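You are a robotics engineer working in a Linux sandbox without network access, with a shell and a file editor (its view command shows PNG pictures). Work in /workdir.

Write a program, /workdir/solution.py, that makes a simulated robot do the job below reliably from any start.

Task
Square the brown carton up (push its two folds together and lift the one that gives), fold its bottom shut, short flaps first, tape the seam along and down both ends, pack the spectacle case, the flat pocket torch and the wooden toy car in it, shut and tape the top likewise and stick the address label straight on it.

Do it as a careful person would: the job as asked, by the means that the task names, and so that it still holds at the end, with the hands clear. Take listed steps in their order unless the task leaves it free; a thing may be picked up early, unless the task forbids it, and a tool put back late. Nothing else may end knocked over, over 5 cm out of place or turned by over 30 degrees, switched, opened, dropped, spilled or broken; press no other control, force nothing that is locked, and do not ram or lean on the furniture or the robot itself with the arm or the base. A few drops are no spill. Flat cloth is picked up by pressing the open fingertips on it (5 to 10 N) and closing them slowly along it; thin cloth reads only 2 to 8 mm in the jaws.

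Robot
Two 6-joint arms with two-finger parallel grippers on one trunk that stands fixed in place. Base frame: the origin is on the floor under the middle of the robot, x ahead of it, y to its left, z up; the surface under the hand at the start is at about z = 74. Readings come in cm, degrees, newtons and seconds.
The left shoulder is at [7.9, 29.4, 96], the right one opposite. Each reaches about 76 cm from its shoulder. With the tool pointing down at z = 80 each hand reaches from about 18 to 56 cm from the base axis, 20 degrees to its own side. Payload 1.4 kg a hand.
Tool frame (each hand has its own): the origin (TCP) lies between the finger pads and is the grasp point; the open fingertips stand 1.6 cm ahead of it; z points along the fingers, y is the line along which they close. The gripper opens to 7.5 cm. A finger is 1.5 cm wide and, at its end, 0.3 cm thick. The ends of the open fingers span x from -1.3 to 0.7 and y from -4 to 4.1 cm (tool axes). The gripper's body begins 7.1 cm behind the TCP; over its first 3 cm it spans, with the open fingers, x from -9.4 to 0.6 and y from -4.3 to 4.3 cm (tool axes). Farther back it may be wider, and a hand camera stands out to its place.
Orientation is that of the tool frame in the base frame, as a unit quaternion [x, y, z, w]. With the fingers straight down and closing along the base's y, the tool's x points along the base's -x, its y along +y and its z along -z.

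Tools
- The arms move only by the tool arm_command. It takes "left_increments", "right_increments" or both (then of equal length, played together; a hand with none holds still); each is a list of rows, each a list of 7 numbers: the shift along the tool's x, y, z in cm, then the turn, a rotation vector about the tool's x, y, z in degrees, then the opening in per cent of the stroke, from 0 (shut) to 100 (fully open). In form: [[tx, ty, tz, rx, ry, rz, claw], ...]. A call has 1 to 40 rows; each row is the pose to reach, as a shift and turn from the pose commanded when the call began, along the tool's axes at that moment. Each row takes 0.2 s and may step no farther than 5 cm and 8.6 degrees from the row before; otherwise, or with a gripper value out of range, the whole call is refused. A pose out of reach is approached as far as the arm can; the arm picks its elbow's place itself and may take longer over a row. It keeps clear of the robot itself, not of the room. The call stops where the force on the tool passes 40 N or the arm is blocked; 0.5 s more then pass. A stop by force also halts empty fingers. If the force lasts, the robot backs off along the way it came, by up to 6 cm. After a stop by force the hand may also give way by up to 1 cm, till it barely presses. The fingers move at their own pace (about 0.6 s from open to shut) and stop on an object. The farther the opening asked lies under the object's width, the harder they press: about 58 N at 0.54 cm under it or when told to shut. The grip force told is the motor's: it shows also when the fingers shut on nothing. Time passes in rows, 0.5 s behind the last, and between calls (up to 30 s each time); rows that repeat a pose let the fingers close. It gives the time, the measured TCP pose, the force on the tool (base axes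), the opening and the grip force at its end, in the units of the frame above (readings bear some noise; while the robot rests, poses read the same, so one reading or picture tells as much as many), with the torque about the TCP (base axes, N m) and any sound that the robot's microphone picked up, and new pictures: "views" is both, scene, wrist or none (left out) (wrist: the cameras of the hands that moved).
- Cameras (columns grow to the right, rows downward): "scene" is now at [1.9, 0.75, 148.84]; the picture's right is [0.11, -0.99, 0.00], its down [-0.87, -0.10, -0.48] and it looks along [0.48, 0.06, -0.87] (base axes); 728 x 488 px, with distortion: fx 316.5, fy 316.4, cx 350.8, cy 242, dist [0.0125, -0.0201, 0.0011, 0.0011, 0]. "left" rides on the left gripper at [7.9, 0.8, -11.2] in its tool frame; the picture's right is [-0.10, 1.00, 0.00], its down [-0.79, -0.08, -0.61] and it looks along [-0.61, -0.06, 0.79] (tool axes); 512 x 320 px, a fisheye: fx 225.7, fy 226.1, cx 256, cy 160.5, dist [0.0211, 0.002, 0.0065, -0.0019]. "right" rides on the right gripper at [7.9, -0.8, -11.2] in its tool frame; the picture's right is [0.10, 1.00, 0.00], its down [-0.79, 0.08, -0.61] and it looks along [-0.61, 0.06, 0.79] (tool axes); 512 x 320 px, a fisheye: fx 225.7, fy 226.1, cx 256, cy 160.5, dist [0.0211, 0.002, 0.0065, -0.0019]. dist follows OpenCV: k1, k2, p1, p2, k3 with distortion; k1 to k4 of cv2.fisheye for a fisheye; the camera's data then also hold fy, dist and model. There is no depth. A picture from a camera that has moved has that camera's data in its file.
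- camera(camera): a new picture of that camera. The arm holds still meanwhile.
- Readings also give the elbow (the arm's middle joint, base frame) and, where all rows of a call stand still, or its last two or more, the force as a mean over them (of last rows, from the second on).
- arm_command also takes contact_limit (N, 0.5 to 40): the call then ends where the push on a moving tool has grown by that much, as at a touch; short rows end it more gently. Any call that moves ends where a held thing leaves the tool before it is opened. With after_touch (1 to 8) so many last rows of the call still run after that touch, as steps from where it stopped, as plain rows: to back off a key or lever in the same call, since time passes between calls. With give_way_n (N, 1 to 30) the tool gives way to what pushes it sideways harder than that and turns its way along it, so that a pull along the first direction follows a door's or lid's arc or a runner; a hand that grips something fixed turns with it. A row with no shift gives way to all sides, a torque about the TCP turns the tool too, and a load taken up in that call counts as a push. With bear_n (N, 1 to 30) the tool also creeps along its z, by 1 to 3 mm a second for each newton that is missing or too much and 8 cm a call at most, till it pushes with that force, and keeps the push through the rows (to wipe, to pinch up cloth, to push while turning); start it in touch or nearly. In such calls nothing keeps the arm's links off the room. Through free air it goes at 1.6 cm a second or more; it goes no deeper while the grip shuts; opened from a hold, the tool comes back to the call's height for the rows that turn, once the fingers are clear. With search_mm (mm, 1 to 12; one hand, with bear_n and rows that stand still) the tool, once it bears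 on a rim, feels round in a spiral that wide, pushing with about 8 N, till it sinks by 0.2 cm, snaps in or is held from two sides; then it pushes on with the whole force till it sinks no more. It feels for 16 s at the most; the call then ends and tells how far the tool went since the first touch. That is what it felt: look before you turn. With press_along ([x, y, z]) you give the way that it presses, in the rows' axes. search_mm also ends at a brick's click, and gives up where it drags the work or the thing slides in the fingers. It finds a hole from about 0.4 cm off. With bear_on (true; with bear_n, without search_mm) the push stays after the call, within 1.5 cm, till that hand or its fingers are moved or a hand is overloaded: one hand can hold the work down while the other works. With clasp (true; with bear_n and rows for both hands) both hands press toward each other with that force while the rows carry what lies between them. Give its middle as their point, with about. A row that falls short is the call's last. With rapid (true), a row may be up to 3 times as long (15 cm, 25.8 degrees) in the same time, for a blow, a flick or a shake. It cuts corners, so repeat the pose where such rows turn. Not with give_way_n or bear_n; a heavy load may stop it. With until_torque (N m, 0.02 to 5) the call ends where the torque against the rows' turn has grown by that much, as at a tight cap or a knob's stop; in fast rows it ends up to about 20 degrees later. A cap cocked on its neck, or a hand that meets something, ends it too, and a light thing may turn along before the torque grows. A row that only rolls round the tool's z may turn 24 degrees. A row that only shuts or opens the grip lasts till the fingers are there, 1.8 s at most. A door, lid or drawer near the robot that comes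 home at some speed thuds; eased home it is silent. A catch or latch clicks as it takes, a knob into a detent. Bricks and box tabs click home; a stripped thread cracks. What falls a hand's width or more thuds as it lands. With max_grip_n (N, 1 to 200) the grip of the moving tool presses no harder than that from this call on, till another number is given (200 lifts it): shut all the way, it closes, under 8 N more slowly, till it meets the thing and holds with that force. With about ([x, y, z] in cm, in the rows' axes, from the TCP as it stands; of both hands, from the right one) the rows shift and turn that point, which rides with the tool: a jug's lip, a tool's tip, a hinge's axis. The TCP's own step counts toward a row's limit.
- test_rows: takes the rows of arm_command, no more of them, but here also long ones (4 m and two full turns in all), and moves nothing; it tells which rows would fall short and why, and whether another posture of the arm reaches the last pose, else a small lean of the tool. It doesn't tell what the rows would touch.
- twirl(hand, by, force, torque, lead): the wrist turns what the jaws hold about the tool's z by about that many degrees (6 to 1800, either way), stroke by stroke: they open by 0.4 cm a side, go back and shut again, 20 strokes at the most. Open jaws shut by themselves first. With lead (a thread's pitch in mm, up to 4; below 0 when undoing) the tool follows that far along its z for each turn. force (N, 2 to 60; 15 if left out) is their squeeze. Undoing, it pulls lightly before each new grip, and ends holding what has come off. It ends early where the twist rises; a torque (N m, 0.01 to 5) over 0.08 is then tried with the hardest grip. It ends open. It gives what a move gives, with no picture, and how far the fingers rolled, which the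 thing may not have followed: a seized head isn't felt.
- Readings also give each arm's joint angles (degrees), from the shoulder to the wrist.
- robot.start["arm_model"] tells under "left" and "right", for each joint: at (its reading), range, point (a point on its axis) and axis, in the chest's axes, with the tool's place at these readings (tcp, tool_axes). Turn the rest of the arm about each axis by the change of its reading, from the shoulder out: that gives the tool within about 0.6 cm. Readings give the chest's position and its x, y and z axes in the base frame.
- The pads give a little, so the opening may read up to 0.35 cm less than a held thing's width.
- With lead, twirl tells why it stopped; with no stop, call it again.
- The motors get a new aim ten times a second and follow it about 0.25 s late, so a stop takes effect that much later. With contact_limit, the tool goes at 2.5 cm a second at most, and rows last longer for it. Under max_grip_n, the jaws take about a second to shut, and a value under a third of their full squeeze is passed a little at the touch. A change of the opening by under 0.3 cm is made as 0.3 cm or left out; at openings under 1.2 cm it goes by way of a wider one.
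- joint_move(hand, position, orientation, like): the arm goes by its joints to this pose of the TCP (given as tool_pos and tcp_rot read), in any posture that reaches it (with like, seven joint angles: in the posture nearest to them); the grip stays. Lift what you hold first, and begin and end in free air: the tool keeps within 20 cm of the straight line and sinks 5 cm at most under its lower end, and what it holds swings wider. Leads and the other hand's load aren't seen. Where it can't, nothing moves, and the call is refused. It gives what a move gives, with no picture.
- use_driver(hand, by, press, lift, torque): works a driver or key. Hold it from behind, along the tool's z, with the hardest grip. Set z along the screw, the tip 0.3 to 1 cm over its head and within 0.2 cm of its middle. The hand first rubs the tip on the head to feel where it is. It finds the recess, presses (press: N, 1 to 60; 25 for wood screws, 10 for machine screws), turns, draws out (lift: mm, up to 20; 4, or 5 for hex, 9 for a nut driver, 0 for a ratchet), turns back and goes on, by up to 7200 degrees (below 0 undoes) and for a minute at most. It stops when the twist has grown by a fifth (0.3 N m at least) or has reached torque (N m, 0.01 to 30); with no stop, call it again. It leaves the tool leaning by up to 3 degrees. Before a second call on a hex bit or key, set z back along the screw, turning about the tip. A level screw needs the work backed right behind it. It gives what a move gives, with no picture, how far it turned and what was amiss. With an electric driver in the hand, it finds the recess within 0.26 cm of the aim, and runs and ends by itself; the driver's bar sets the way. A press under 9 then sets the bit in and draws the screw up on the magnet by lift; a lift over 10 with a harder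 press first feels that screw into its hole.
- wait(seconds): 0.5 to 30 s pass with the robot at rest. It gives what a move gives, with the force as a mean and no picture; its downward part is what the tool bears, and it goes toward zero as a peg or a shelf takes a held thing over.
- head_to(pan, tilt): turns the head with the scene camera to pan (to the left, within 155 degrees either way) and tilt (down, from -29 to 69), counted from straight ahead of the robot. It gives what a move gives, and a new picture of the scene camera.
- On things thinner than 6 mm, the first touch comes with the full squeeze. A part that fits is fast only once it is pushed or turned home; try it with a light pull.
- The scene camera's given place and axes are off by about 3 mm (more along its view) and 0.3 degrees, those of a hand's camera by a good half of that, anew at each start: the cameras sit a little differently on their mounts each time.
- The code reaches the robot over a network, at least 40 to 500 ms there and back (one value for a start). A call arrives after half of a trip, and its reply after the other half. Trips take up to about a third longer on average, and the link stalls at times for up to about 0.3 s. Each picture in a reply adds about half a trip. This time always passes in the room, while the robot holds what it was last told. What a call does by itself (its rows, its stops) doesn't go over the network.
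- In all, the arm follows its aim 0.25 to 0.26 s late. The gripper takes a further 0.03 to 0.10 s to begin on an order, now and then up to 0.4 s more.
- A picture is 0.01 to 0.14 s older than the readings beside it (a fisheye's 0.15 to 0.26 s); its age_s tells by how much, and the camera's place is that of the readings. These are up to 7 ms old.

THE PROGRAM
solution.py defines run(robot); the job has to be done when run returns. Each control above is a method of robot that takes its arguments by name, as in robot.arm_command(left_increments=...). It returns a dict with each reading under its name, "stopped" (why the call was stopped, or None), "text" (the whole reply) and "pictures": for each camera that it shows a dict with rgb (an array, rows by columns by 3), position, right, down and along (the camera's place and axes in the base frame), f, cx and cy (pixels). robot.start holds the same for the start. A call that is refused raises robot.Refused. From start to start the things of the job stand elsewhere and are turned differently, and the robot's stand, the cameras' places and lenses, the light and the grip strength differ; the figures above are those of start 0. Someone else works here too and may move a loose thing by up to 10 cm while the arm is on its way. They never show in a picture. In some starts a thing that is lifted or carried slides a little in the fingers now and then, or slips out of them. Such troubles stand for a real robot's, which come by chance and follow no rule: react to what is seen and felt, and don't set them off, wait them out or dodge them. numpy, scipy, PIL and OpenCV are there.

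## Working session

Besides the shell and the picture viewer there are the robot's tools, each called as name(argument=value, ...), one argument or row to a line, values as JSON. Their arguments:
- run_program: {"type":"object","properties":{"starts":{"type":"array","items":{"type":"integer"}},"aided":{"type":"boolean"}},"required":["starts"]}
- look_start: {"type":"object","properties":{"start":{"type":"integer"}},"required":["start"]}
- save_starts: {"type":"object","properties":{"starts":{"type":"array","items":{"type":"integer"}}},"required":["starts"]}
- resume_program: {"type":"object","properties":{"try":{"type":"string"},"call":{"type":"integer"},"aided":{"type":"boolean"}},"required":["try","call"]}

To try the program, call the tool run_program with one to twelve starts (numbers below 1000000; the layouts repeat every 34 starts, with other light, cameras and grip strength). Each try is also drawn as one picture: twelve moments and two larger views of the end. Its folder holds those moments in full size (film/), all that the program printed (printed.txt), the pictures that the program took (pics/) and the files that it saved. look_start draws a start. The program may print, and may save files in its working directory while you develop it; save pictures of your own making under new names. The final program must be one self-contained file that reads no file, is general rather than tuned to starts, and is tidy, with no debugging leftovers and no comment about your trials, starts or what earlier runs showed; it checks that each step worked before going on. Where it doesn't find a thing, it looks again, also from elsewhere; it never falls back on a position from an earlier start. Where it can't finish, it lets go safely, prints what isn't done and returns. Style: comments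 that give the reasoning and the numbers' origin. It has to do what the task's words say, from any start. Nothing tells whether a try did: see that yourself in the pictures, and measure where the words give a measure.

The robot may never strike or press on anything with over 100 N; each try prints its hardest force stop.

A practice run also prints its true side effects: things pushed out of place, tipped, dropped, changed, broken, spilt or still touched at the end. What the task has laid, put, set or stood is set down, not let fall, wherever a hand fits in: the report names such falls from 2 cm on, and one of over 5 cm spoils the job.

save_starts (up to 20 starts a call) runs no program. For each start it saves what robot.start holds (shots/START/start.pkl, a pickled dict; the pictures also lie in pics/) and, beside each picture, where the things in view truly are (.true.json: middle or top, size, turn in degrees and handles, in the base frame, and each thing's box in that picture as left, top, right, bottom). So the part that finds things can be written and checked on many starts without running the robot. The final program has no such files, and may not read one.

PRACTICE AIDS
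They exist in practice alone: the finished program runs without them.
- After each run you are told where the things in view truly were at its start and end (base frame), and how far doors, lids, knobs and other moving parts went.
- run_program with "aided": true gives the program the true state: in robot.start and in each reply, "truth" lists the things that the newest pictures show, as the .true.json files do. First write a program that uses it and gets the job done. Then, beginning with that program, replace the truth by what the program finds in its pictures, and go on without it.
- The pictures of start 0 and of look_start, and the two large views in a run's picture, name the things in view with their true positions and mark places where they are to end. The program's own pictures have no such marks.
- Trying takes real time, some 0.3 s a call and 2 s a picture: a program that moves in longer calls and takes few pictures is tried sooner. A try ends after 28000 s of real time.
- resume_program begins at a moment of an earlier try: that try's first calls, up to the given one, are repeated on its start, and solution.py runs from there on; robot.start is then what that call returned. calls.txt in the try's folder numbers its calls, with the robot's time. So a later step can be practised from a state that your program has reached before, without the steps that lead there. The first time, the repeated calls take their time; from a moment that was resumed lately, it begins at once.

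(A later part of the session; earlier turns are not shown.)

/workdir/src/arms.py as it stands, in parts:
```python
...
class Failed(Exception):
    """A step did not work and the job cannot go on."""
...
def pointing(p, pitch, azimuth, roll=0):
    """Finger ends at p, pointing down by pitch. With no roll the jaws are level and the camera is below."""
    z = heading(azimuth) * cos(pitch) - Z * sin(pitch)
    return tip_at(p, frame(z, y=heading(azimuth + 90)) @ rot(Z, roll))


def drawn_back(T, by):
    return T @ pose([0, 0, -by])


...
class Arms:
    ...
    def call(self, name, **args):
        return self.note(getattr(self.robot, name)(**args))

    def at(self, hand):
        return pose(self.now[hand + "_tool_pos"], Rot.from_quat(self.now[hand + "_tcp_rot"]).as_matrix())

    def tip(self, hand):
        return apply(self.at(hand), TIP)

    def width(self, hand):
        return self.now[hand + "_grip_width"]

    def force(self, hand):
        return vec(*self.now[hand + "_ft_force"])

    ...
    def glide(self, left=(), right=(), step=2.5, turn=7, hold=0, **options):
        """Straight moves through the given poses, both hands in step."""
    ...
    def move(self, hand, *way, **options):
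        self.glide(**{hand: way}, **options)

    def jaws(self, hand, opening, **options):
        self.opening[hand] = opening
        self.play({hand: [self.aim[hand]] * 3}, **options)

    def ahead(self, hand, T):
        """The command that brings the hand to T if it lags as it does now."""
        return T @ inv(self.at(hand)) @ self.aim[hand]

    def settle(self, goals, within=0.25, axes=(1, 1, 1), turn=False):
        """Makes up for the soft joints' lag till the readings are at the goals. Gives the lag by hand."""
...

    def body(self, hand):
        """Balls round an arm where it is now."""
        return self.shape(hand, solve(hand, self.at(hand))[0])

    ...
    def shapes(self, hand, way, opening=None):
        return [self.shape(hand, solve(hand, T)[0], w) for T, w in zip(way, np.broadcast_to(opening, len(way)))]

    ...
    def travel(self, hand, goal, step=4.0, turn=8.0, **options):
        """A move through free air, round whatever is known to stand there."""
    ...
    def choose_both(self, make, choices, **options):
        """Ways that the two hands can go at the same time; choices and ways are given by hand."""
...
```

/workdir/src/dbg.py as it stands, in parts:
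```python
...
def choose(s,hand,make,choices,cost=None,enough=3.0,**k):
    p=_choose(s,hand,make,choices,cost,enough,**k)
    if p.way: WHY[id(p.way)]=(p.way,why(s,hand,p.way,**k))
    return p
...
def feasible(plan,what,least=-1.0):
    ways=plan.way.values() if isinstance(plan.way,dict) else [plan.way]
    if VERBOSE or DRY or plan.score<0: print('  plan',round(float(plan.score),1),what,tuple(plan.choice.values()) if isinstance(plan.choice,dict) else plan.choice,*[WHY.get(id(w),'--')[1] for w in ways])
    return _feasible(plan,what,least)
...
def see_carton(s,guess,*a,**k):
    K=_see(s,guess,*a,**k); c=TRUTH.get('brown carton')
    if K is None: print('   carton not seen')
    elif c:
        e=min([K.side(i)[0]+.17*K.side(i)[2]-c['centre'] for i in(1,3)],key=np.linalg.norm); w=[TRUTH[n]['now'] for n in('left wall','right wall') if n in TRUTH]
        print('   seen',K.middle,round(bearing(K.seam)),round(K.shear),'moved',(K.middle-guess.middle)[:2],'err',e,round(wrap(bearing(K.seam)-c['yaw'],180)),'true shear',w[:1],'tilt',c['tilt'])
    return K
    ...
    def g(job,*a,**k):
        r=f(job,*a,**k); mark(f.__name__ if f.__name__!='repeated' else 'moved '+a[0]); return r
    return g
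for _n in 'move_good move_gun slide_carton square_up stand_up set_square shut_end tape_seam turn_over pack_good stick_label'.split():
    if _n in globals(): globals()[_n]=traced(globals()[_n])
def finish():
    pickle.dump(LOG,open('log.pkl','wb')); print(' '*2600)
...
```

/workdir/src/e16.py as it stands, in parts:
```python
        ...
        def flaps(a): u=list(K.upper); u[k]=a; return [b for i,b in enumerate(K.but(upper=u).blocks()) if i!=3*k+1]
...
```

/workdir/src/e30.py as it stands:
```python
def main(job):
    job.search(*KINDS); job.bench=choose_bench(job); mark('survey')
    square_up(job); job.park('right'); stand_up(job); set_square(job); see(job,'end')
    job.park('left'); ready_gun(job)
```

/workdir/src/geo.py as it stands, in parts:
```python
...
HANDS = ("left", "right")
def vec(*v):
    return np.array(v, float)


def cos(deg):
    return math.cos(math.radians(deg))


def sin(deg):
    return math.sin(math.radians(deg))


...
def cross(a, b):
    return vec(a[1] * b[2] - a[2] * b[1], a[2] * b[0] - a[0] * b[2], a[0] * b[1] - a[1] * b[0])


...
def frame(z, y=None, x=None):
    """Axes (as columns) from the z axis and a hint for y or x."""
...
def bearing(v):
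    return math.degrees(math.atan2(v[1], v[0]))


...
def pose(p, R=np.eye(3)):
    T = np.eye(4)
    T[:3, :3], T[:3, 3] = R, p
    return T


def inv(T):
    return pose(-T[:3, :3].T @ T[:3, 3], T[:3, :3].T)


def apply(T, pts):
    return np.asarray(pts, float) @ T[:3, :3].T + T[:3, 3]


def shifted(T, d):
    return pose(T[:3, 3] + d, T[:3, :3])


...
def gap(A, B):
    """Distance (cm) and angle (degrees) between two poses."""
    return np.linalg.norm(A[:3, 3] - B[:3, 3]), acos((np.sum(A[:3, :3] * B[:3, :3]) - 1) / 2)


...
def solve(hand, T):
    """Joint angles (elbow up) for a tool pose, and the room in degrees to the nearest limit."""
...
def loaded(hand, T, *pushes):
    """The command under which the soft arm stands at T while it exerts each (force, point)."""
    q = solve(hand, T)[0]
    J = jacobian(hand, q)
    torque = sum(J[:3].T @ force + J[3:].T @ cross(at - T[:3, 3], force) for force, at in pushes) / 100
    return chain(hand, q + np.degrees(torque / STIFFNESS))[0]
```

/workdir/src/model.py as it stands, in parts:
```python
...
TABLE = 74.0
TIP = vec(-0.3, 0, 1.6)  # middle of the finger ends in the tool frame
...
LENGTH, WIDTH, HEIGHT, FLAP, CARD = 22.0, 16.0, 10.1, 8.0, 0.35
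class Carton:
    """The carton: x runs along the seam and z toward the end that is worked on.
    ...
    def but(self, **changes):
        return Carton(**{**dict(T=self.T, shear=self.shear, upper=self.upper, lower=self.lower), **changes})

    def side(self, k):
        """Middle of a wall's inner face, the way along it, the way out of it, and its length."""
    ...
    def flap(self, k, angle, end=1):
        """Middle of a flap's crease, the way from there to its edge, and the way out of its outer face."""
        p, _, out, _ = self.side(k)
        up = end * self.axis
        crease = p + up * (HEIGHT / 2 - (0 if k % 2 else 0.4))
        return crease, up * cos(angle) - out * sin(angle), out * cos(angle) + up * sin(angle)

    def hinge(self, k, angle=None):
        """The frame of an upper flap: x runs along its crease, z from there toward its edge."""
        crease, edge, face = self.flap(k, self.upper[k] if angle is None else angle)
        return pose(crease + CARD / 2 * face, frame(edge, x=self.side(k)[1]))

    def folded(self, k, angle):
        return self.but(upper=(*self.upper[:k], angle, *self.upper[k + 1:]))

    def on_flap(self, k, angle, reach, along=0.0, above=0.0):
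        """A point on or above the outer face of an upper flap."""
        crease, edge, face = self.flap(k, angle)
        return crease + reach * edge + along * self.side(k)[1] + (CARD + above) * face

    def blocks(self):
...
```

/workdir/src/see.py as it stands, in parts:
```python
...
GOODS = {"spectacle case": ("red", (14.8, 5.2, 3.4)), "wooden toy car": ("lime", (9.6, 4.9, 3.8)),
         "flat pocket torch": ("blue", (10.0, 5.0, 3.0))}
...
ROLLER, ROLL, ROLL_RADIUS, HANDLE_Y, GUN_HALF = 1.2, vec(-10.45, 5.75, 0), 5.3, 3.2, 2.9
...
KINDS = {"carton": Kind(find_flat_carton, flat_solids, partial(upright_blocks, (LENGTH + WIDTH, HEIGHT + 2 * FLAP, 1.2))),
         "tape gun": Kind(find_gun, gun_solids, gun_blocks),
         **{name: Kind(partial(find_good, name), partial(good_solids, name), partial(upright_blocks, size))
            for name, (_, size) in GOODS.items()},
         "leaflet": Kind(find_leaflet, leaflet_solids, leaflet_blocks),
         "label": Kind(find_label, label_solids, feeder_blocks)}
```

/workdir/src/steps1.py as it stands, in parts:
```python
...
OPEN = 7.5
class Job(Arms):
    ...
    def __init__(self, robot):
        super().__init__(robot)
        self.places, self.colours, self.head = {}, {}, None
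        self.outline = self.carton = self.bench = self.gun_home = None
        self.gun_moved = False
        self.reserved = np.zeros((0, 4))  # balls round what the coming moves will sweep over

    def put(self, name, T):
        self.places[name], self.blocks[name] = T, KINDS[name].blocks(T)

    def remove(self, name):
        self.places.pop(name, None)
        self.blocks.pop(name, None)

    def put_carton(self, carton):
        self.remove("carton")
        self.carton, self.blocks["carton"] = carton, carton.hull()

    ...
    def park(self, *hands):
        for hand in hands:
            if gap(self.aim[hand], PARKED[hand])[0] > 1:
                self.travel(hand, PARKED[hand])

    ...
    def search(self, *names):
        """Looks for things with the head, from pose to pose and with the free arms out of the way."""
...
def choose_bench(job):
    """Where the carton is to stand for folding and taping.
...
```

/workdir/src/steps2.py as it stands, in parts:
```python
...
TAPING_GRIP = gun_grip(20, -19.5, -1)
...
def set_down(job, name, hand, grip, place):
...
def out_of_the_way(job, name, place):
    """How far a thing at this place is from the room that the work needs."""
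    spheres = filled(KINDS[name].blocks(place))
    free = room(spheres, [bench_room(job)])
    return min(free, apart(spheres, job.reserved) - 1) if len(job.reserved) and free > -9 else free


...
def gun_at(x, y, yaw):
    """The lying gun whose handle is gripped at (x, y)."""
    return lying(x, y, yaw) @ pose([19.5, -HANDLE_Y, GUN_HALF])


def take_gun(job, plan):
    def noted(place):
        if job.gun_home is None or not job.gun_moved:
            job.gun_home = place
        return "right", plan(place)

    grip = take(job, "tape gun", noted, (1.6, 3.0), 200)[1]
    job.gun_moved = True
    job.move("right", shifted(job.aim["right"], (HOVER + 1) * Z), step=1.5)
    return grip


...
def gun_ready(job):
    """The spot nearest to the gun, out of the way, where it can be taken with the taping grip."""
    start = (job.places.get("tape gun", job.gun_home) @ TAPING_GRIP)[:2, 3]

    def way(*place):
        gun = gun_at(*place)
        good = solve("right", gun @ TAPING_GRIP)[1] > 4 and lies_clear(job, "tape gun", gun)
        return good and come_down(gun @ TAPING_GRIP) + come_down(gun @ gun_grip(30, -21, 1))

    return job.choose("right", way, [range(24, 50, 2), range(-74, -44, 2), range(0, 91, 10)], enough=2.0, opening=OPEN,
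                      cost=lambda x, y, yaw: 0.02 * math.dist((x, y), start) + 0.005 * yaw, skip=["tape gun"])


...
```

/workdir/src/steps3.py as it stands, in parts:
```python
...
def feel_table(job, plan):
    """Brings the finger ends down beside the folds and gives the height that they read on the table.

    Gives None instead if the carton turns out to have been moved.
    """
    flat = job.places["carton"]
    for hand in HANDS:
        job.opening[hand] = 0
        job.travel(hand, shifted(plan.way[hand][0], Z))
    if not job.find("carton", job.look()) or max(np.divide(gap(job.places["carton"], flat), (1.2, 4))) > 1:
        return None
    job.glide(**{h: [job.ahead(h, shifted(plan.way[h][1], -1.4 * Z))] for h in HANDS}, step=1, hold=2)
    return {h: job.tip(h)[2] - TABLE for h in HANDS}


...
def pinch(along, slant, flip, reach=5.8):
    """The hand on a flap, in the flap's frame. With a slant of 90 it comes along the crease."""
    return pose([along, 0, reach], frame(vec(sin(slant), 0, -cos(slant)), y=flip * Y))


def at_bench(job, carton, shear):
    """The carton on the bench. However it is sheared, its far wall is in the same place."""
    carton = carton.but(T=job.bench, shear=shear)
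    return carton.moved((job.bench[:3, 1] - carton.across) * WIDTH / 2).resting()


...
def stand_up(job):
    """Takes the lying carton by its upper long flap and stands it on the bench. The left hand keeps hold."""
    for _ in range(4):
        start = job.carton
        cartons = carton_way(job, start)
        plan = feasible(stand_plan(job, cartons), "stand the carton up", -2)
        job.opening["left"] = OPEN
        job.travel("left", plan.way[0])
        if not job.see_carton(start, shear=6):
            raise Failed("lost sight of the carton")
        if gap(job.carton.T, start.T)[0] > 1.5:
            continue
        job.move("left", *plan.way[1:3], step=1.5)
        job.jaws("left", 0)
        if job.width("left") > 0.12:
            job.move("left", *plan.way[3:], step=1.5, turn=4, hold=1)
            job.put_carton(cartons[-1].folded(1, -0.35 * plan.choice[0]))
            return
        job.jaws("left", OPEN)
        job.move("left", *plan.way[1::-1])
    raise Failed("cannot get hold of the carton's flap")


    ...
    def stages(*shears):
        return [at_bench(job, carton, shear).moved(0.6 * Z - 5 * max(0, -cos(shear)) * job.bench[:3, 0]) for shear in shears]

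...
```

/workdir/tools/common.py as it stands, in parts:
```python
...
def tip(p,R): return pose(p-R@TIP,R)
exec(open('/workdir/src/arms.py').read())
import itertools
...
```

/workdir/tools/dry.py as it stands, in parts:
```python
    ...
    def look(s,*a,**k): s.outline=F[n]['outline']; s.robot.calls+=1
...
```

run_program(
  starts=[3,0],
  aided=true,
)

```text
start 3: the program ran to its end; ended at 112 s after 46 calls; force stops 0; side effects: none; picture: runs/044_start3/film.png
truly, at the start (base frame, cm): brown carton middle [47.0, -17.0, 74.2], turned -90.0 degrees; spectacle case middle [41.6, 19.4, 75.7], turned -20.0 degrees; brown carton inside top [42.5, -17.0, 82.3], turned -90.0 degrees; flat pocket torch middle [54.1, 8.8, 75.5], turned -91.0 degrees; wooden toy car middle [31.1, 7.2, 75.9], turned 86.0 degrees; address label middle [66.5, 8.0, 81.5], turned -90.0 degrees; brown carton front bottom flap middle [37.9, -17.0, 74.2], turned to 0.0 degrees (shut 90.0, open 0.0); brown carton left bottom flap middle [38.3, -14.0, 74.8], turned to 0.0 degrees (shut 90.0, open 0.0); brown carton back bottom flap middle [37.9, -33.0, 75.1], turned to 0.0 degrees (shut 90.0, open 0.0); brown carton left wall middle [47.0, -14.0, 74.8], turned to 2.0 degrees (shut 90.0, open 0.0); brown carton back wall middle [47.0, -33.0, 75.1], turned to 178.0 degrees (shut 90.0, open 0.0); brown carton left top flap middle [55.7, -14.0, 74.8], turned to 0.0 degrees (shut 90.0, open 0.0); brown carton front top flap middle [56.1, -17.0, 74.2], turned to 0.0 degrees (shut 90.0, open 0.0); brown carton back top flap middle [56.1, -33.0, 75.1], turned to 0.0 degrees (shut 90.0, open 0.0)
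truly, at the end (base frame, cm): brown carton middle [39.2, -24.9, 87.1], turned -60.0 degrees; spectacle case middle [41.6, 19.4, 75.7], turned -20.0 degrees; brown carton inside top [46.3, -20.8, 91.6], turned -60.0 degrees; flat pocket torch middle [54.1, 8.8, 75.5], turned -91.0 degrees; wooden toy car middle [31.1, 7.2, 75.9], turned 86.0 degrees; address label middle [66.5, 8.0, 81.5], turned -90.0 degrees; blue tape gun middle [48.9, -63.3, 76.9], turned 16.0 degrees; brown carton right top flap middle [52.2, -31.3, 78.4], turned to 0.8 degrees (shut 90.0, open 0.0); brown carton right wall middle [52.2, -31.3, 87.1], turned to 83.6 degrees (shut 90.0, open 0.0); brown carton right bottom flap middle [52.2, -31.3, 95.9], turned to 0.0 degrees (shut 90.0, open 0.0); brown carton front top flap middle [39.3, -24.9, 78.0], turned to 1.3 degrees (shut 90.0, open 0.0); brown carton front bottom flap middle [39.1, -24.9, 96.3], turned to -0.9 degrees (shut 90.0, open 0.0)
truly, parts that move: brown carton front bottom flap turns from 90 (shut) to 0 (open) degrees: 0 at the start, -9.3 to 0.2 on the way, -0.9 at the end; brown carton left bottom flap turns from 90 (shut) to 0 (open) degrees: 0 at the start, -0.2 to 0 on the way, -0.2 at the end; brown carton back bottom flap turns from 90 (shut) to 0 (open) degrees: 0 at the start, -11 to 0 on the way, -1.5 at the end; brown carton left wall turns from 90 (shut) to 0 (open) degrees: 2 at the start, 2 to 130.2 on the way, 83.6 at the end; brown carton back wall turns from 90 (shut) to 0 (open) degrees: 178 at the start, 49.8 to 178 on the way, 96.4 at the end; brown carton left top flap turns from 90 (shut) to 0 (open) degrees: 0 at the start, -0.7 to 0.1 on the way, -0.7 at the end; brown carton front top flap turns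 from 90 (shut) to 0 (open) degrees: 0 at the start, 0 to 2.7 on the way, 1.3 at the end; brown carton back top flap turns from 90 (shut) to 0 (open) degrees: 0 at the start, -0.8 to 4.2 on the way, 1.7 at the end

start 0: the program ran to its end; ended at 53 s after 30 calls; force stops 1, the hardest at 49 N; side effects: none; picture: runs/044_start0/film.png
truly, at the start (base frame, cm): brown carton middle [37.0, -12.0, 74.2], turned -90.0 degrees; spectacle case middle [32.8, 26.2, 75.7], turned -44.0 degrees; brown carton inside top [32.5, -12.0, 82.3], turned -90.0 degrees; flat pocket torch middle [51.1, 25.9, 75.5], turned 157.0 degrees; wooden toy car middle [27.4, 6.9, 75.9], turned -165.0 degrees; address label middle [56.5, 13.0, 81.5], turned -90.0 degrees; brown carton left bottom flap middle [28.3, -9.0, 74.8], turned to 0.0 degrees (shut 90.0, open 0.0); brown carton front bottom flap middle [27.9, -12.0, 74.2], turned to 0.0 degrees (shut 90.0, open 0.0); brown carton left wall middle [37.0, -9.0, 74.8], turned to 2.0 degrees (shut 90.0, open 0.0); brown carton back bottom flap middle [27.9, -28.0, 75.1], turned to 0.0 degrees (shut 90.0, open 0.0); label feeder middle [59.1, 13.0, 77.7], turned -90.0 degrees; brown carton left top flap middle [45.7, -9.0, 74.8], turned to 0.0 degrees (shut 90.0, open 0.0); brown carton back wall middle [37.0, -28.0, 75.1], turned to 178.0 degrees (shut 90.0, open 0.0); brown carton front top flap middle [46.1, -12.0, 74.2], turned to 0.0 degrees (shut 90.0, open 0.0); brown carton back top flap middle [46.1, -28.0, 75.1], turned to 0.0 degrees (shut 90.0, open 0.0)
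truly, at the end (base frame, cm): brown carton middle [37.0, -12.0, 74.2], turned -90.0 degrees; spectacle case middle [32.8, 26.2, 75.7], turned -44.0 degrees; brown carton inside top [32.5, -12.0, 82.3], turned -90.0 degrees; flat pocket torch middle [51.1, 25.9, 75.5], turned 157.0 degrees; wooden toy car middle [25.4, 12.8, 75.9], turned -125.0 degrees; address label middle [56.5, 13.0, 81.5], turned -90.0 degrees; brown carton right wall middle [37.0, -31.0, 74.5], turned to 2.0 degrees (shut 90.0, open 0.0); brown carton left wall middle [37.0, -9.0, 74.8], turned to 2.0 degrees (shut 90.0, open 0.0); brown carton back wall middle [37.0, -28.0, 75.1], turned to 178.0 degrees (shut 90.0, open 0.0); brown carton right bottom flap middle [28.3, -31.0, 74.5], turned to -0.0 degrees (shut 90.0, open 0.0); brown carton left bottom flap middle [28.3, -9.0, 74.8], turned to 0.0 degrees (shut 90.0, open 0.0); brown carton left top flap middle [45.7, -9.0, 74.8], turned to 0.0 degrees (shut 90.0, open 0.0); brown carton back top flap middle [46.1, -28.0, 75.1], turned to 0.0 degrees (shut 90.0, open 0.0); brown carton back bottom flap middle [27.9, -28.0, 75.1], turned to 0.0 degrees (shut 90.0, open 0.0); blue tape gun middle [37.2, -58.3, 76.9], turned 7.0 degrees; brown carton front bottom flap middle [27.9, -12.0, 74.2], turned to 0.0 degrees (shut 90.0, open 0.0)
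truly, parts that move: brown carton left bottom flap turns from 90 (shut) to 0 (open) degrees: 0 at the start, 0 to 0 on the way, 0 at the end; brown carton front bottom flap turns from 90 (shut) to 0 (open) degrees: 0 at the start, 0 to 0 on the way, 0 at the end; brown carton left wall turns from 90 (shut) to 0 (open) degrees: 2 at the start, 2 to 2 on the way, 2 at the end; brown carton back bottom flap turns from 90 (shut) to 0 (open) degrees: 0 at the start, 0 to 0 on the way, 0 at the end; brown carton left top flap turns from 90 (shut) to 0 (open) degrees: 0 at the start, 0 to 0 on the way, 0 at the end; brown carton back wall turns from 90 (shut) to 0 (open) degrees: 178 at the start, 178 to 178 on the way, 178 at the end; brown carton front top flap turns from 90 (shut) to 0 (open) degrees: 0 at the start, 0 to 0 on the way, 0 at the end; brown carton back top flap turns from 90 (shut) to 0 (open) degrees: 0 at the start, 0 to 0 on the way, 0 at the end
```

```bash
cd /workdir; cat > show <<'E'
#!/bin/bash
# ./show RUN(prefix) [width] [lines]
for d in /workdir/runs/$1*; do echo "## $(basename $d)"; grep -v '^ *$' $d/printed.txt | cut -c1-${2:-170} | tail -${3:-40}; done
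E
./show 044
```

```text
## 044_start0
== survey #3 t8 cpu1
== moved wooden toy car #14 t27 cpu2
== moved tape gun #25 t42 cpu2
#29 t50 l [35.9  2.4 76.1] e [-0.2 -0.2  1.7] 2 F [0. 1. 4.] w 0.0 stopped in row 9 (left hand): the force on the tool passed its limit at 49 N (the readings stopped in r
#29 t50 r [ 36.7 -42.4  75.2] e [-0.1  0.1  0.6] 0 F [ 1. -1. -0.] w 0.0 stopped in row 9 (left hand): the force on the tool passed its limit at 49 N (the readings stoppe
FAILED Stopped('a move was stopped: stopped in row 9 (left hand): the force on the tool passed its limit at 49 N (the readings are from after the stop); the commanded pos
## 044_start3
== survey #3 t8 cpu1
   seen [ 46.9 -23.3  79.5] -90 40 moved [-0.  -0.2] err [-0.   0.3 -0. ] 0 true shear [39.2] tilt 0
== square_up #16 t41 cpu2
   seen [ 46.9 -23.3  79.4] -90 40 moved [ 0.1 -0. ] err [ 0.   0.3 -0. ] 0 true shear [39.2] tilt 0
== stand_up #22 t60 cpu3
   seen [ 44.7 -15.6  87. ] -58 51 moved [-0.1 -2.2] err [-0.4  0.9 -1.4] -2 true shear [49.4] tilt 96
  plan -0.2 hold both long flaps (4, 15, -1) r q3=87@0=0.0
   seen [ 46.8 -21.4  87. ] -61 83 moved [ 0.8 -1.4] err [ 0.   0.4 -0. ] -1 true shear [83.6] tilt 90
== set_square #32 t86 cpu4
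   TRUTH end [39.2, -24.9, 87.1] -60.0 90 walls 84 96 - bot 0 0 -1 -2 top -1 1 1 2
== moved tape gun #45 t109 cpu4
```

View /workdir/runs/044_start3/film.png

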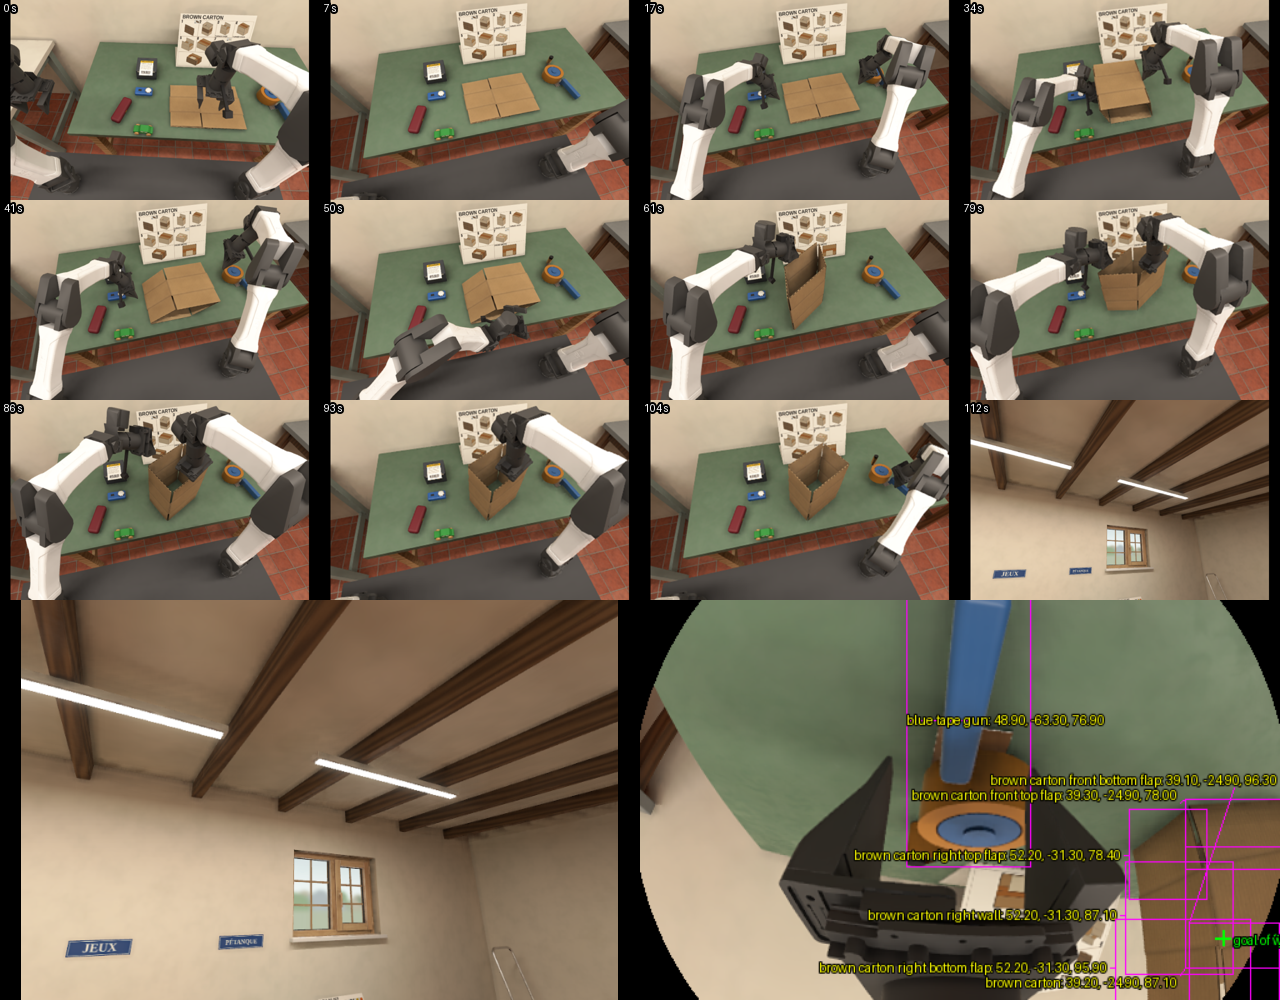

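```bash
cd /workdir; for r in 023 024 025 026 027 028; do echo "## $r"; grep -v '^ *$' runs/${r}_*/printed.txt | grep -E 'TRUTH|plan' | cut -c1-125 | head -12; done; sed -n '/^def main/,$p' src/e15.py | head -30
```

```text
## 023
   TRUTH  [41.1, -1.1, 87.1] -127.0 90 walls 65 115 65 bot 0 -1 0 -13 top - 0 2 0
  plan corners 0.0 {'left': (15, 0, 0), 'right': (15, -30, 0)}
   TRUTH 85 [34.2, -2.3, 87.1] -106.0 90 walls 97 83 97 bot 0 -1 0 - top -1 0 1 0
   TRUTH free [34.2, -2.3, 87.1] -106.0 90 walls 97 83 97 bot 0 -1 0 - top -1 0 1 0
  plan short 2.9 {'left': (15, 45, 15, 0), 'right': (30, 45, 0, 0)}
   TRUTH 50 [34.2, -2.3, 87.1] -106.0 90 walls 94 86 94 bot 47 46 -2 -13 top -1 0 1 -
   TRUTH 90 [34.4, -1.7, 87.1] -106.0 90 walls 92 88 92 bot 90 96 -2 -13 top -1 0 - 1
   TRUTH 105 [34.4, -1.7, 87.1] -106.0 90 walls 92 88 92 bot 103 112 -2 -13 top -1 0 1 -
   TRUTH off [34.4, -1.7, 87.1] -106.0 90 walls 92 88 92 bot 58 57 -2 -13 top -1 0 1 -
   TRUTH 8s [34.4, -1.7, 87.1] -106.0 90 walls 92 88 92 bot 58 57 -2 -13 top -1 0 1 -
## 024
   TRUTH  [34.4, -1.7, 87.1] -106.0 90 walls 92 88 92 bot 58 57 -2 -13 top -1 0 1 -
  plan short 2.9 {'left': (15, 60, 15, 0), 'right': (15, 60, 0, 0)}
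   TRUTH free [34.4, -1.6, 87.1] -106.0 90 walls 92 88 92 bot 53 57 -2 -13 top -1 0 - -
   TRUTH 135 [34.4, -1.7, 87.1] -106.0 90 walls 92 88 92 bot 125 137 -2 -13 top -1 0 - 1
   TRUTH free [34.4, -1.7, 87.1] -106.0 90 walls 92 88 92 bot 65 71 -2 -13 top -1 0 1 -
   TRUTH 150 [34.4, -1.7, 87.1] -106.0 90 walls 92 88 92 bot 135 146 -2 -13 top -1 0 - 1
   TRUTH free [34.4, -1.7, 87.1] -106.0 90 walls 92 88 92 bot 82 88 -2 -13 top -1 0 - 1
   TRUTH 10s [34.4, -1.7, 87.1] -106.0 90 walls 92 88 92 bot 82 88 -2 -13 top -1 0 - 1
## 025
   TRUTH  [34.4, -1.7, 87.1] -106.0 90 walls 92 88 92 bot 82 88 -2 -13 top -1 0 - 1
  plan long 2.9 {'left': (0, 15, 35, -75, 0), 'right': (0, 35, 35, 75, 45)}
   TRUTH 50 [35.1, -2.4, 87.1] -102.0 90 walls 90 90 90 bot 83 88 20 24 top -1 0 -2 4
   TRUTH 90 [40.1, -2.6, 87.2] -104.0 90 walls 88 92 88 bot 88 90 7 74 top -1 0 0 4
   TRUTH free [39.9, -2.1, 87.1] -109.0 90 walls 88 92 88 bot 86 88 7 42 top -1 0 1 4
  plan press -3.3 (35, 1, 0)
## 026
   TRUTH  [34.4, -1.7, 87.1] -106.0 90 walls 92 88 92 bot 82 88 -2 -13 top -1 0 - 1
  plan short 2.9 {'left': (15, 80, 15, 0), 'right': (15, 80, 0, 0)}
   TRUTH 165 [34.4, -1.7, 87.1] -106.0 90 walls 92 88 92 bot 143 162 -2 -13 top -1 0 - 1
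   TRUTH free [34.4, -1.7, 87.1] -106.0 90 walls 92 88 92 bot 84 93 -2 -13 top -1 0 1 -
   TRUTH 180 [34.5, -1.8, 87.1] -106.0 90 walls 92 88 92 bot 155 167 -2 -13 top -1 0 - 1
   TRUTH free [34.4, -1.8, 87.1] -105.0 90 walls 91 89 91 bot 88 96 -2 -13 top -1 0 0 -
   TRUTH 180 [34.4, -2.0, 87.1] -104.0 90 walls 91 89 91 bot 157 168 -2 -13 top -1 0 - 1
   TRUTH free [34.4, -2.0, 87.1] -104.0 90 walls 91 89 91 bot 96 102 -2 -13 top -1 0 0 -
## 027
   TRUTH  [34.4, -2.0, 87.1] -104.0 90 walls 91 89 91 bot 96 102 -2 -13 top -1 0 0 -
  plan long 2.5 {'left': (0, 15, 35, -75, 0), 'right': (0, 35, 35, 75, 45)}
   TRUTH 50 [35.0, -2.7, 87.1] -106.0 90 walls 92 88 92 bot 96 102 28 34 top - 0 -2 3
   TRUTH 90 [29.2, -1.2, 87.1] -104.0 90 walls 90 90 90 bot 96 102 70 23 top -1 0 7 -2
   TRUTH free [26.7, -0.3, 86.8] -106.0 80 walls 89 91 89 bot 96 102 37 23 top -1 0 6 -1
  plan press 3.0 (35, 1, 0)
   TRUTH down [23.6, 1.1, 87.1] -113.0 90 walls 88 92 88 bot 95 102 80 -8 top -1 - 5 0
   TRUTH 10 [23.8, 1.1, 87.1] -113.0 90 walls 88 92 88 bot 95 102 85 -12 top -1 - 3 2
   TRUTH 20 [23.9, 0.9, 87.1] -113.0 90 walls 88 92 88 bot 102 102 91 -8 top -1 - 4 3
## 028
   TRUTH  [34.4, -2.0, 87.1] -104.0 90 walls 91 89 91 bot 96 102 -2 -13 top -1 0 0 -
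  plan pinch 0.3 (10, -1)
   TRUTH in [35.0, -2.5, 87.1] -90.0 90 walls 88 92 88 bot 96 102 -1 -15 top -1 0 - 1
   TRUTH shut [34.9, -2.3, 87.1] -90.0 90 walls 88 92 88 bot 96 102 -1 -15 top -1 0 - 1
   TRUTH 20 [34.9, -2.3, 87.1] -90.0 90 walls 88 92 88 bot 96 102 -1 -15 top - 0 0 1
   TRUTH 40 [34.9, -2.3, 87.1] -90.0 90 walls 88 92 88 bot 96 102 -1 -15 top - 0 0 1
   TRUTH 78 [35.0, -2.3, 87.1] -90.0 90 walls 88 92 88 bot 96 102 -1 -15 top - 0 0 1
   TRUTH 45 [35.1, -2.2, 87.1] -90.0 90 walls 88 92 88 bot 96 102 -1 -15 top - 0 0 1
   TRUTH open [35.1, -2.2, 87.1] -90.0 90 walls 88 92 88 bot 96 102 -1 -15 top - 0 0 1
   TRUTH free [35.1, -2.2, 87.1] -90.0 90 walls 88 92 88 bot 96 102 -1 -15 top - 0 0 1
  plan pinch -3.3 (10, -1)
    W=need(A.choose(h,lambda *c:[at(a,*c,b) for a,b in plan],[(0,10,20,30,45),(1,-1)],cost=lambda p,f:abs(p-15)*.01,skip=['bo
def main(robot):
    A=Arms(robot); A.opening={'left':0,'right':0}
    see(A); true_things(A); K=true_carton(); put(A,K)
    ang=[-20,0,25,50,70,85,91]
    def long(h,al,p0,p1,az,roll):
        k=1 if h=='right' else 3
        return [pointing(K.on_flap(k,a,6.3-max(a,0)/90,al,.8*cos(a)+.1),p0+(p1-p0)*max(a,0)/90,az,roll) for a in ang]
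    W=need(A.choose_both(long,[(0,3),(15,35),(35,55),range(-105,106,15),(0,-45,45,90,-90)],cost=lambda a,p,q,d,r:abs(r)*.003+a*.05,skip=['box'],work=[K.but(upper=(90,max(a,0),90,max(a,0))).blocks() for a in ang]),'long')[2]
    for h in HANDS: A.travel(h,W[h][0])
    def go(ix,tag,**k): both(A,{h:[W[h][i] for i in ix] for h in HANDS},step=1.2,views='scene',**k); state(tag)
    go([1,2,3],50); go([4,5,6],90,hold=2); print(A.force('left'),A.force('right')); A.call('wait',seconds=10)
    go([5,4,3,2,1],'free',hold=2)
    K=true_carton() if not DRY else K.but(upper=(60,50,60,50)); put(A,K)
    A.travel('right',pose([36,-40,95],DOWN)); A.opening['left']=7.5
    top=K.middle+5.4*Z-7*K.seam
    def press(p,s,dev): 
        return [pointing(top+d*Z,p,bearing(s*K.seam)+dev,0) for d in(7,3,0)]
    W=need(A.choose('left',press,[(35,45,55,65),(1,),(0,)],skip=['box'],work=[K.blocks(),[],K.but(upper=(90,90,90,90)).blocks()]),'press')[2]
    A.travel('left',W[0]); A.move('left',*W[1:],step=1,hold=2,views='scene'); state('down'); print(A.force('left'),A.tip('left')-top)
    for F in(10,20):
        A.move('left',loaded('left',W[2],-F*Z,top),step=.5,hold=3,views='scene'); state(F); print(A.force('left'),A.tip('left')-top)
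```

```bash
cd /workdir; python3 - <<'E'
s=open('src/arms.py').read()
s=s.replace('''    def body(self''','''    def feel(self, hands, way, force=5.0, step=0.3, farthest=3.0):
        """Edges the hands on till each meets something. Gives where their finger ends then read.

        The hands must have come that way already, so that the joints' friction is in the first reading. Steps are
        short since an upright hand is as stiff as 30 N a centimetre.
        """
        before = {h: self.force(h) @ way for h in hands}
        going = list(hands)
        for _ in range(int(farthest / step)):
            self.glide(**{h: [shifted(self.aim[h], step * way)] for h in going})
            going = [h for h in going if before[h] - self.force(h) @ way < force]
            if not going:
                break
        return {h: self.tip(h) for h in hands}

    def body(self''')
open('src/arms.py','w').write(s)
s=open('src/steps3.py').read()
s=s.replace('''    job.glide(**{h: [job.ahead(h, shifted(plan.way[h][1], -1.4 * Z))] for h in HANDS}, step=1, hold=2)
    return {h: job.tip(h)[2] - TABLE for h in HANDS}''','''    job.glide(**{h: [job.ahead(h, shifted(plan.way[h][1], 0.9 * Z))] for h in HANDS}, step=1)
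    return {h: tip[2] - TABLE for h, tip in job.feel(HANDS, -Z).items()}''')
open('src/steps3.py','w').write(s)
E
cat > src/steps4.py <<'E'


# ---------------------------------------------------------------- shutting an end
SHORT_REST, LONG_REST = 58, 44  # where the flaps spring back to once they have been folded


def fold_short_flaps(job):
    """Folds both short flaps in at once, so that their pushes cancel. Going down between the walls, they also
    square the carton exactly."""
    carton, angles = job.carton, (-8, 0, 25, 50, 75, 90, 106)

    def way(hand, first, last, swing, roll):
        k = 0 if hand == "right" else 2
        found = [pointing(carton.on_flap(k, a, 6.3, above=1.5 if a < 0 else 0.3), first + (last - first) * max(a, 0) / 106,
                          bearing(-carton.side(k)[2]) + swing, roll) for a in angles]
        return found + [shifted(found[3], 4 * Z)]

    work = [carton.folded(0, max(a, 0)).folded(2, max(a, 0)).blocks() for a in (*angles, SHORT_REST)]
    plan = feasible(job.choose_both(way, [(15, 30, 45, 60), (45, 60, 75), range(-60, 61, 20), (0, -45, 45, 90, -90)],
                                    cost=lambda first, last, swing, roll: 0.01 * abs(swing) + 0.003 * abs(roll),
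                                    opening=0, skip=["carton"], work=work, enough=2.5), "fold the short flaps")
    for hand in HANDS:
        job.opening[hand] = 0
        job.travel(hand, plan.way[hand][0])
    if not still_there(job):
        return False
    job.glide(**{h: [job.ahead(h, T) for T in way[1:-1]] for h, way in plan.way.items()}, step=1.2, hold=15)
    job.glide(**{h: way[5:2:-1] + way[-1:] for h, way in plan.way.items()}, step=1.5)
    job.put_carton(carton.folded(0, SHORT_REST).folded(2, SHORT_REST).but(shear=90))
    return True


def still_there(job):
    before = job.carton
    if not job.see_carton(before):
        raise Failed("lost sight of the carton")
    return gap(job.carton.T, before.T)[0] < 1.5


def pinch_long_flap(job, k):
    """Takes a long flap near its left end, from along its crease, and gives the hand's pose for any angle of it."""
    carton, toward = job.carton, (1 if k == 1 else -1)
    first = carton.upper[k]

    def held(angle, slant, flip):
        return carton.hinge(k, angle) @ pinch(8.7 * toward, -slant * toward, flip, 5.5)

    def way(*choice):
        return [drawn_back(held(first, *choice), 5.5)] + [held(angle, *choice) for angle in (first, 30, 55, 78)]

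    shut = carton.folded(0, 90).folded(2, 90)
    work = [shut.folded(k, a).blocks() for a in (first, first, 30, 55, 70)]
    plan = feasible(job.choose("left", way, [(90, 80, 70, 60, 50), (1, -1)], opening=[5, 5, 1, 1, 1], skip=["carton"],
                               work=work, cost=lambda slant, flip: 0.01 * (90 - slant)), "take a long flap", -2)
    job.opening["left"] = 5.5
    job.travel("left", plan.way[0])
    job.move("left", job.ahead("left", plan.way[1]), step=1.5)
    job.jaws("left", 0)
    if job.width("left") < 0.12:
        raise Failed("missed a long flap")
    return lambda angle: held(angle, *plan.choice)


def hold_short_flaps(job):
    """Lays the slanted edge of the right hand's fingers across both short flaps and presses them level.

    Left as they spring back, they would jam the first long flap. The edge is level when the hand points 53 degrees down.
    """
    carton = job.carton
    level = carton.middle + (HEIGHT / 2 - 0.1) * Z - 2.0 * carton.across

    def way(end, swing):
        T = pointing(level + 5.6 * end * carton.seam, 54, bearing(end * carton.seam) + swing, 180)
        return [shifted(T, up * Z) for up in (11, 6, 0)]

    work = [carton.blocks()] + [carton.folded(0, 120).folded(2, 120).folded(1, a).blocks() for a in (0, 25)]
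    plan = feasible(job.choose("right", way, [(1, -1), (0, -8, 8, -16, 16)], opening=0, skip=["carton"], work=work,
                               mates=[job.body("left")] * 3, cost=lambda end, swing: 0.05 * abs(swing)), "hold the short flaps")
    job.opening["right"] = 0
    job.travel("right", plan.way[0])
    low = job.ahead("right", plan.way[2])
    job.move("right", loaded("right", low, (-7 * Z, level)), step=1.2, hold=2)
    return plan.way[0]


def finish_long_flap(job, k, held, start):
    """Folds as far as the finger under the flap allows, and waits there: a crease keeps more of a bend that lasts."""
    job.move("left", *[held(a) for a in np.linspace(start, 79, 6)[1:]], step=1.2, turn=4)
    job.call("wait", seconds=10)
    job.move("left", held(60), held(LONG_REST), step=1.2, turn=5)
    job.jaws("left", 3)
    job.move("left", drawn_back(held(LONG_REST), 6), step=1.5)
    job.put_carton(job.carton.folded(k, LONG_REST))


def press_long_flaps(job):
    """Presses the long flaps down with a finger on each, near their left ends, and stays there."""
    carton = job.carton
    shut = carton.but(upper=None)
    top = carton.middle + (HEIGHT / 2 + CARD) * Z - 7 * carton.seam
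    plan = feasible(job.choose("left", lambda pitch: [pointing(top + up * Z, pitch, bearing(carton.seam)) for up in (7.5, 0)],
                               [(25, 35, 45, 55)], cost=lambda pitch: 0.02 * abs(pitch - 38), opening=OPEN, skip=["carton"],
                               work=[carton.blocks(), shut.blocks()]), "press the long flaps")
    job.opening["left"] = OPEN
    job.travel("left", plan.way[0])
    job.settle({"left": plan.way[0]}, turn=True)
    low = job.ahead("left", plan.way[1])
    job.move("left", low, loaded("left", low, (-16 * Z, top)), step=1, hold=2)
    # Nearer to the seam the fingers have more lever on the flaps.
    job.opening["left"] = 3
    job.move("left", loaded("left", low, (-14 * Z, top)), hold=4)
    if job.tip("left")[2] > top[2] + 1.6:
        raise Failed("the long flaps do not go down")
    job.put_carton(shut)


def shut_end(job):
    """Short flaps, then long flaps. The left hand is left holding them down."""
    if not any(fold_short_flaps(job) for _ in range(3)):
        raise Failed("the carton keeps moving")
    still_there(job)
    held = pinch_long_flap(job, 1)
    above = hold_short_flaps(job)
    job.move("left", held(15), held(34), step=1.2, turn=4)
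    job.move("right", above, step=2)
    job.put_carton(job.carton.folded(0, 88).folded(2, 88))
    job.park("right")
    finish_long_flap(job, 1, held, 34)
    still_there(job)
    finish_long_flap(job, 3, pinch_long_flap(job, 3), job.carton.upper[3])
    press_long_flaps(job)


# ---------------------------------------------------------------- taping
GUN_WEIGHT, GUN_MIDDLE = 4.5, vec(-13, 4.5, 0)
END = LENGTH / 2 + CARD + ROLLER  # from the carton's middle to the roller on an end wall
TAIL = 5.0  # the tape goes this far down the ends, as on the leaflet


class Seam:
    """The roller's place is given by how far it is along the seam, from the middle toward the left end, and how high
    over the top. The gun hangs nose down and leans back by so many degrees."""

    def __init__(self, carton):
        self.top, self.way = carton.middle + (HEIGHT / 2 + CARD) * Z, -carton.seam

    def hand(self, along, height, lean, forward=0.0, down=0.0):
        """The command for that pose of the gun, with these pushes (N) at the roller."""
        nose = self.way * sin(lean) - Z * cos(lean)
        G = pose(self.top + along * self.way + height * Z, frame(cross(Z, self.way), x=nose))
        return loaded("right", G @ TAPING_GRIP, (forward * self.way - down * Z, G[:3, 3]), (GUN_WEIGHT * Z, apply(G, GUN_MIDDLE)))

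    def roller(self, job):
        p = (job.at("right") @ inv(TAPING_GRIP))[:3, 3] - self.top
        return p @ self.way, p[2]


def pin_plan(job, seam, lean):
    """The left finger ends on the far long flap, clear of the gun's way over the left half."""
    run = [(1, ROLLER, -10), (6, ROLLER, -10), (END, ROLLER, -20), (END + 2, -1, lean), (END, -TAIL, lean), (END + 5, -TAIL, lean + 20)]
    mates = job.shapes("right", [seam.hand(*stage) for stage in run])
    carton = job.carton

    def way(along, pitch, azimuth, roll):
        return [pointing(seam.top + along * seam.way + 5.8 * carton.across, pitch, azimuth, roll)] * len(run)

    return feasible(job.choose("left", way, [(-2, 2, 6, 9), (20, 35, 50), range(-125, -39, 15), (0, -45, 45, -90, 90)],
                               cost=lambda along, pitch, azimuth, roll: 0.003 * abs(roll) + 0.02 * abs(along - 3), opening=0,
                               skip=["carton"], work=[carton.blocks()] * len(run), mates=mates), "hold the carton for the tape", -2)


def tape_seam(job):
    """Up the right end, along the seam and down the left end, where the blade cuts the tape."""
    grip = take_gun(job, lambda place: TAPING_GRIP)
    still_there(job)
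    seam = Seam(job.carton)
    lean = next((a for a in (-52, -49, -46) if all(solve("right", seam.hand(END, z, a, -2.5))[1] > 3 for z in (-1, -TAIL))), -44)
    pin = pin_plan(job, seam, lean).way[0]

    def go(*stages, step=0.6, **options):
        job.move("right", *[seam.hand(*stage) for stage in stages], step=step, turn=3, **options)
        if TRACE: print("   go", np.round(stages[-1], 1), np.round(seam.roller(job), 1), true_roller(job, seam), job.now["text"].partition("heard:")[2].split("\n")[0])

    # The wrist gives 1.4 cm a newton along the seam, so a push of 3 N finds the wall wherever it exactly is.
    job.travel("right", seam.hand(-END - 5, -TAIL, 8), step=2.5, turn=5)
    go((-END, -TAIL, 8, 3), step=1, hold=2)
    wall = seam.roller(job)[0]
    go((-END, -1.6, 8, 3))
    for height in np.arange(-1.2, 3.7, 0.4):
        go((-END, height, 8, 3))
        if seam.roller(job)[0] > wall + 1.5:
            break
    else:
        raise Failed("the roller did not get over the carton's edge")
    go((-7, height, 3, 0, 5), (-4, height, -3, 0, 5))
    level = seam.roller(job)[1]
    go((1, level, -10, 0, 4.5))
    # Half the seam holds the flaps, so the left hand can make way.
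    job.move("left", shifted(job.at("left"), 2 * Z + 2 * seam.way), shifted(job.at("left"), 5 * Z + 6 * seam.way))
    job.opening["left"] = 0
    job.travel("left", shifted(pin, 4 * Z))
    job.move("left", loaded("left", job.ahead("left", pin), (-11 * Z, apply(pin, TIP))), step=1, hold=2)
    # The roller runs out over the edge and comes back onto the wall from there.
    under = level - ROLLER
    go((8, level, -12, 0, 4.5), (END - 1, level, -18, 0, 4.5))
    go((END + 0.5, level, -20, 0, 4))
    go((END + 2, under - 0.3, -25), (END + 1.5, under - 1.2, lean))
    go((END, under - 1.2, lean, -2.5), hold=2)
    go((END, under - TAIL, lean, -2.5))
    for tilt in range(lean + 8, -5, 6):
        go((END, under - TAIL, tilt, -2.5))
        if "snap" in job.now["text"]:
            break
    go((END + 6, under - TAIL, tilt), (END + 6, 6, tilt / 2), step=1.5)
    job.move("left", shifted(job.at("left"), 5 * Z))
    return grip


def lay_gun_down(job):
    set_down(job, "tape gun", "right", TAPING_GRIP, job.gun_spot)
E
python3 - <<'E'
s=open('/workdir/src/steps2.py').read()
s=s.replace('''        if job.gun_home is None or not job.gun_moved:
            job.gun_home = place
''','''        job.gun_spot = place
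''').replace("    job.gun_moved = True\n","    if job.gun_home is None:\n        job.gun_home = job.gun_spot\n")
s=s.replace('(job.places.get("tape gun", job.gun_home) @ TAPING_GRIP)','(job.places["tape gun"] @ TAPING_GRIP)')
open('/workdir/src/steps2.py','w').write(s)
s=open('/workdir/src/steps1.py').read()
s=s.replace("self.bench = self.gun_home = None\n        self.gun_moved = False\n","self.bench = self.gun_home = self.gun_spot = None\n")
open('/workdir/src/steps1.py','w').write(s)
s=open('/workdir/src/dbg.py').read()
s=s.replace("def finish():",'''TRACE=False
def true_roller(job,seam):
    if DRY or TRACE<2: return ''
    job.look(); g=TRUTH.get('blue tape gun'); G=job.at('right')@inv(TAPING_GRIP); d=vec(*g['centre'])-apply(G,[-14.15,5,0]); return vec(d@seam.way,d@cross(seam.way,Z),d[2])
def finish():''').replace("'move_good move_gun slide_carton","'fold_short_flaps finish_long_flap lay_gun_down move_good move_gun slide_carton")
s=s.replace("def finish():",'''def dry_patch():
    n=[0]
    def roller(s,job): n[0]+=2; return n[0],1.2
    Seam.roller=roller
def finish():''',1)
open('/workdir/src/dbg.py','w').write(s)
E
cat > src/e31.py <<'E'
def main(job):
    job.search(*KINDS); job.bench=choose_bench(job); job.put_carton(at_bench(job,Carton(job.bench),90))
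    for n in GOODS:
        if out_of_the_way(job,n,job.places[n])<0: job.remove(n)
    job.put('tape gun',gun_at(*gun_ready(job).choice))
    for low in ((0,0,0,0),None):
        job.put_carton(at_bench(job,Carton(job.bench,lower=low),90))
        shut_end(job); tape_seam(job); lay_gun_down(job); job.park(*HANDS)
E
./build e31; ./py tools/dry.py -v 3
```

```text
3: t357 calls 132 cpu 5 bench 46 -20 -55 moves 0
   plan 0.8 fold the short flaps ((15, 45, 0, 0), (15, 75, -60, 45)) l work7/ball4@6=6.0 r work4/ball6@6=1.6
   == fold_short_flaps #6 t27 cpu1
   plan 0.9 take a long flap (80, -1) l work4/ball3@4=1.0
   plan 2.9 hold the short flaps (1, 0) r q3=73@0=2.9
   == finish_long_flap #19 t60 cpu2
   plan 0.8 take a long flap (80, 1) l work4/ball6@4=0.9
   == finish_long_flap #27 t76 cpu2
   plan 2.9 press the long flaps (35,) l work4/ball11@1=7.8
   == shut_end #31 t86 cpu2
   plan 2.4 hold the carton for the tape (6, 20, -95, -45) l mate@1=2.6
   == tape_seam #60 t158 cpu2
   == lay_gun_down #66 t173 cpu3
   plan 1.6 fold the short flaps ((15, 45, 0, 0), (45, 75, -60, 90)) l wooden toy car@0=5.1 r work7/ball26@6=2.8
   == fold_short_flaps #72 t202 cpu3
   plan 0.9 take a long flap (80, -1) l work3/ball3@4=1.0
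   plan 3.0 hold the short flaps (1, 0) r q5=-102@0=3.2
   == finish_long_flap #85 t236 cpu4
   plan 0.8 take a long flap (80, 1) l work3/ball6@4=0.9
   == finish_long_flap #93 t251 cpu4
   plan 2.9 press the long flaps (35,) l wooden toy car@1=6.2
   == shut_end #97 t261 cpu4
   plan 2.3 hold the carton for the tape (6, 20, -95, -45) l mate@1=2.5
   == tape_seam #126 t333 cpu5
   == lay_gun_down #131 t347 cpu5
```

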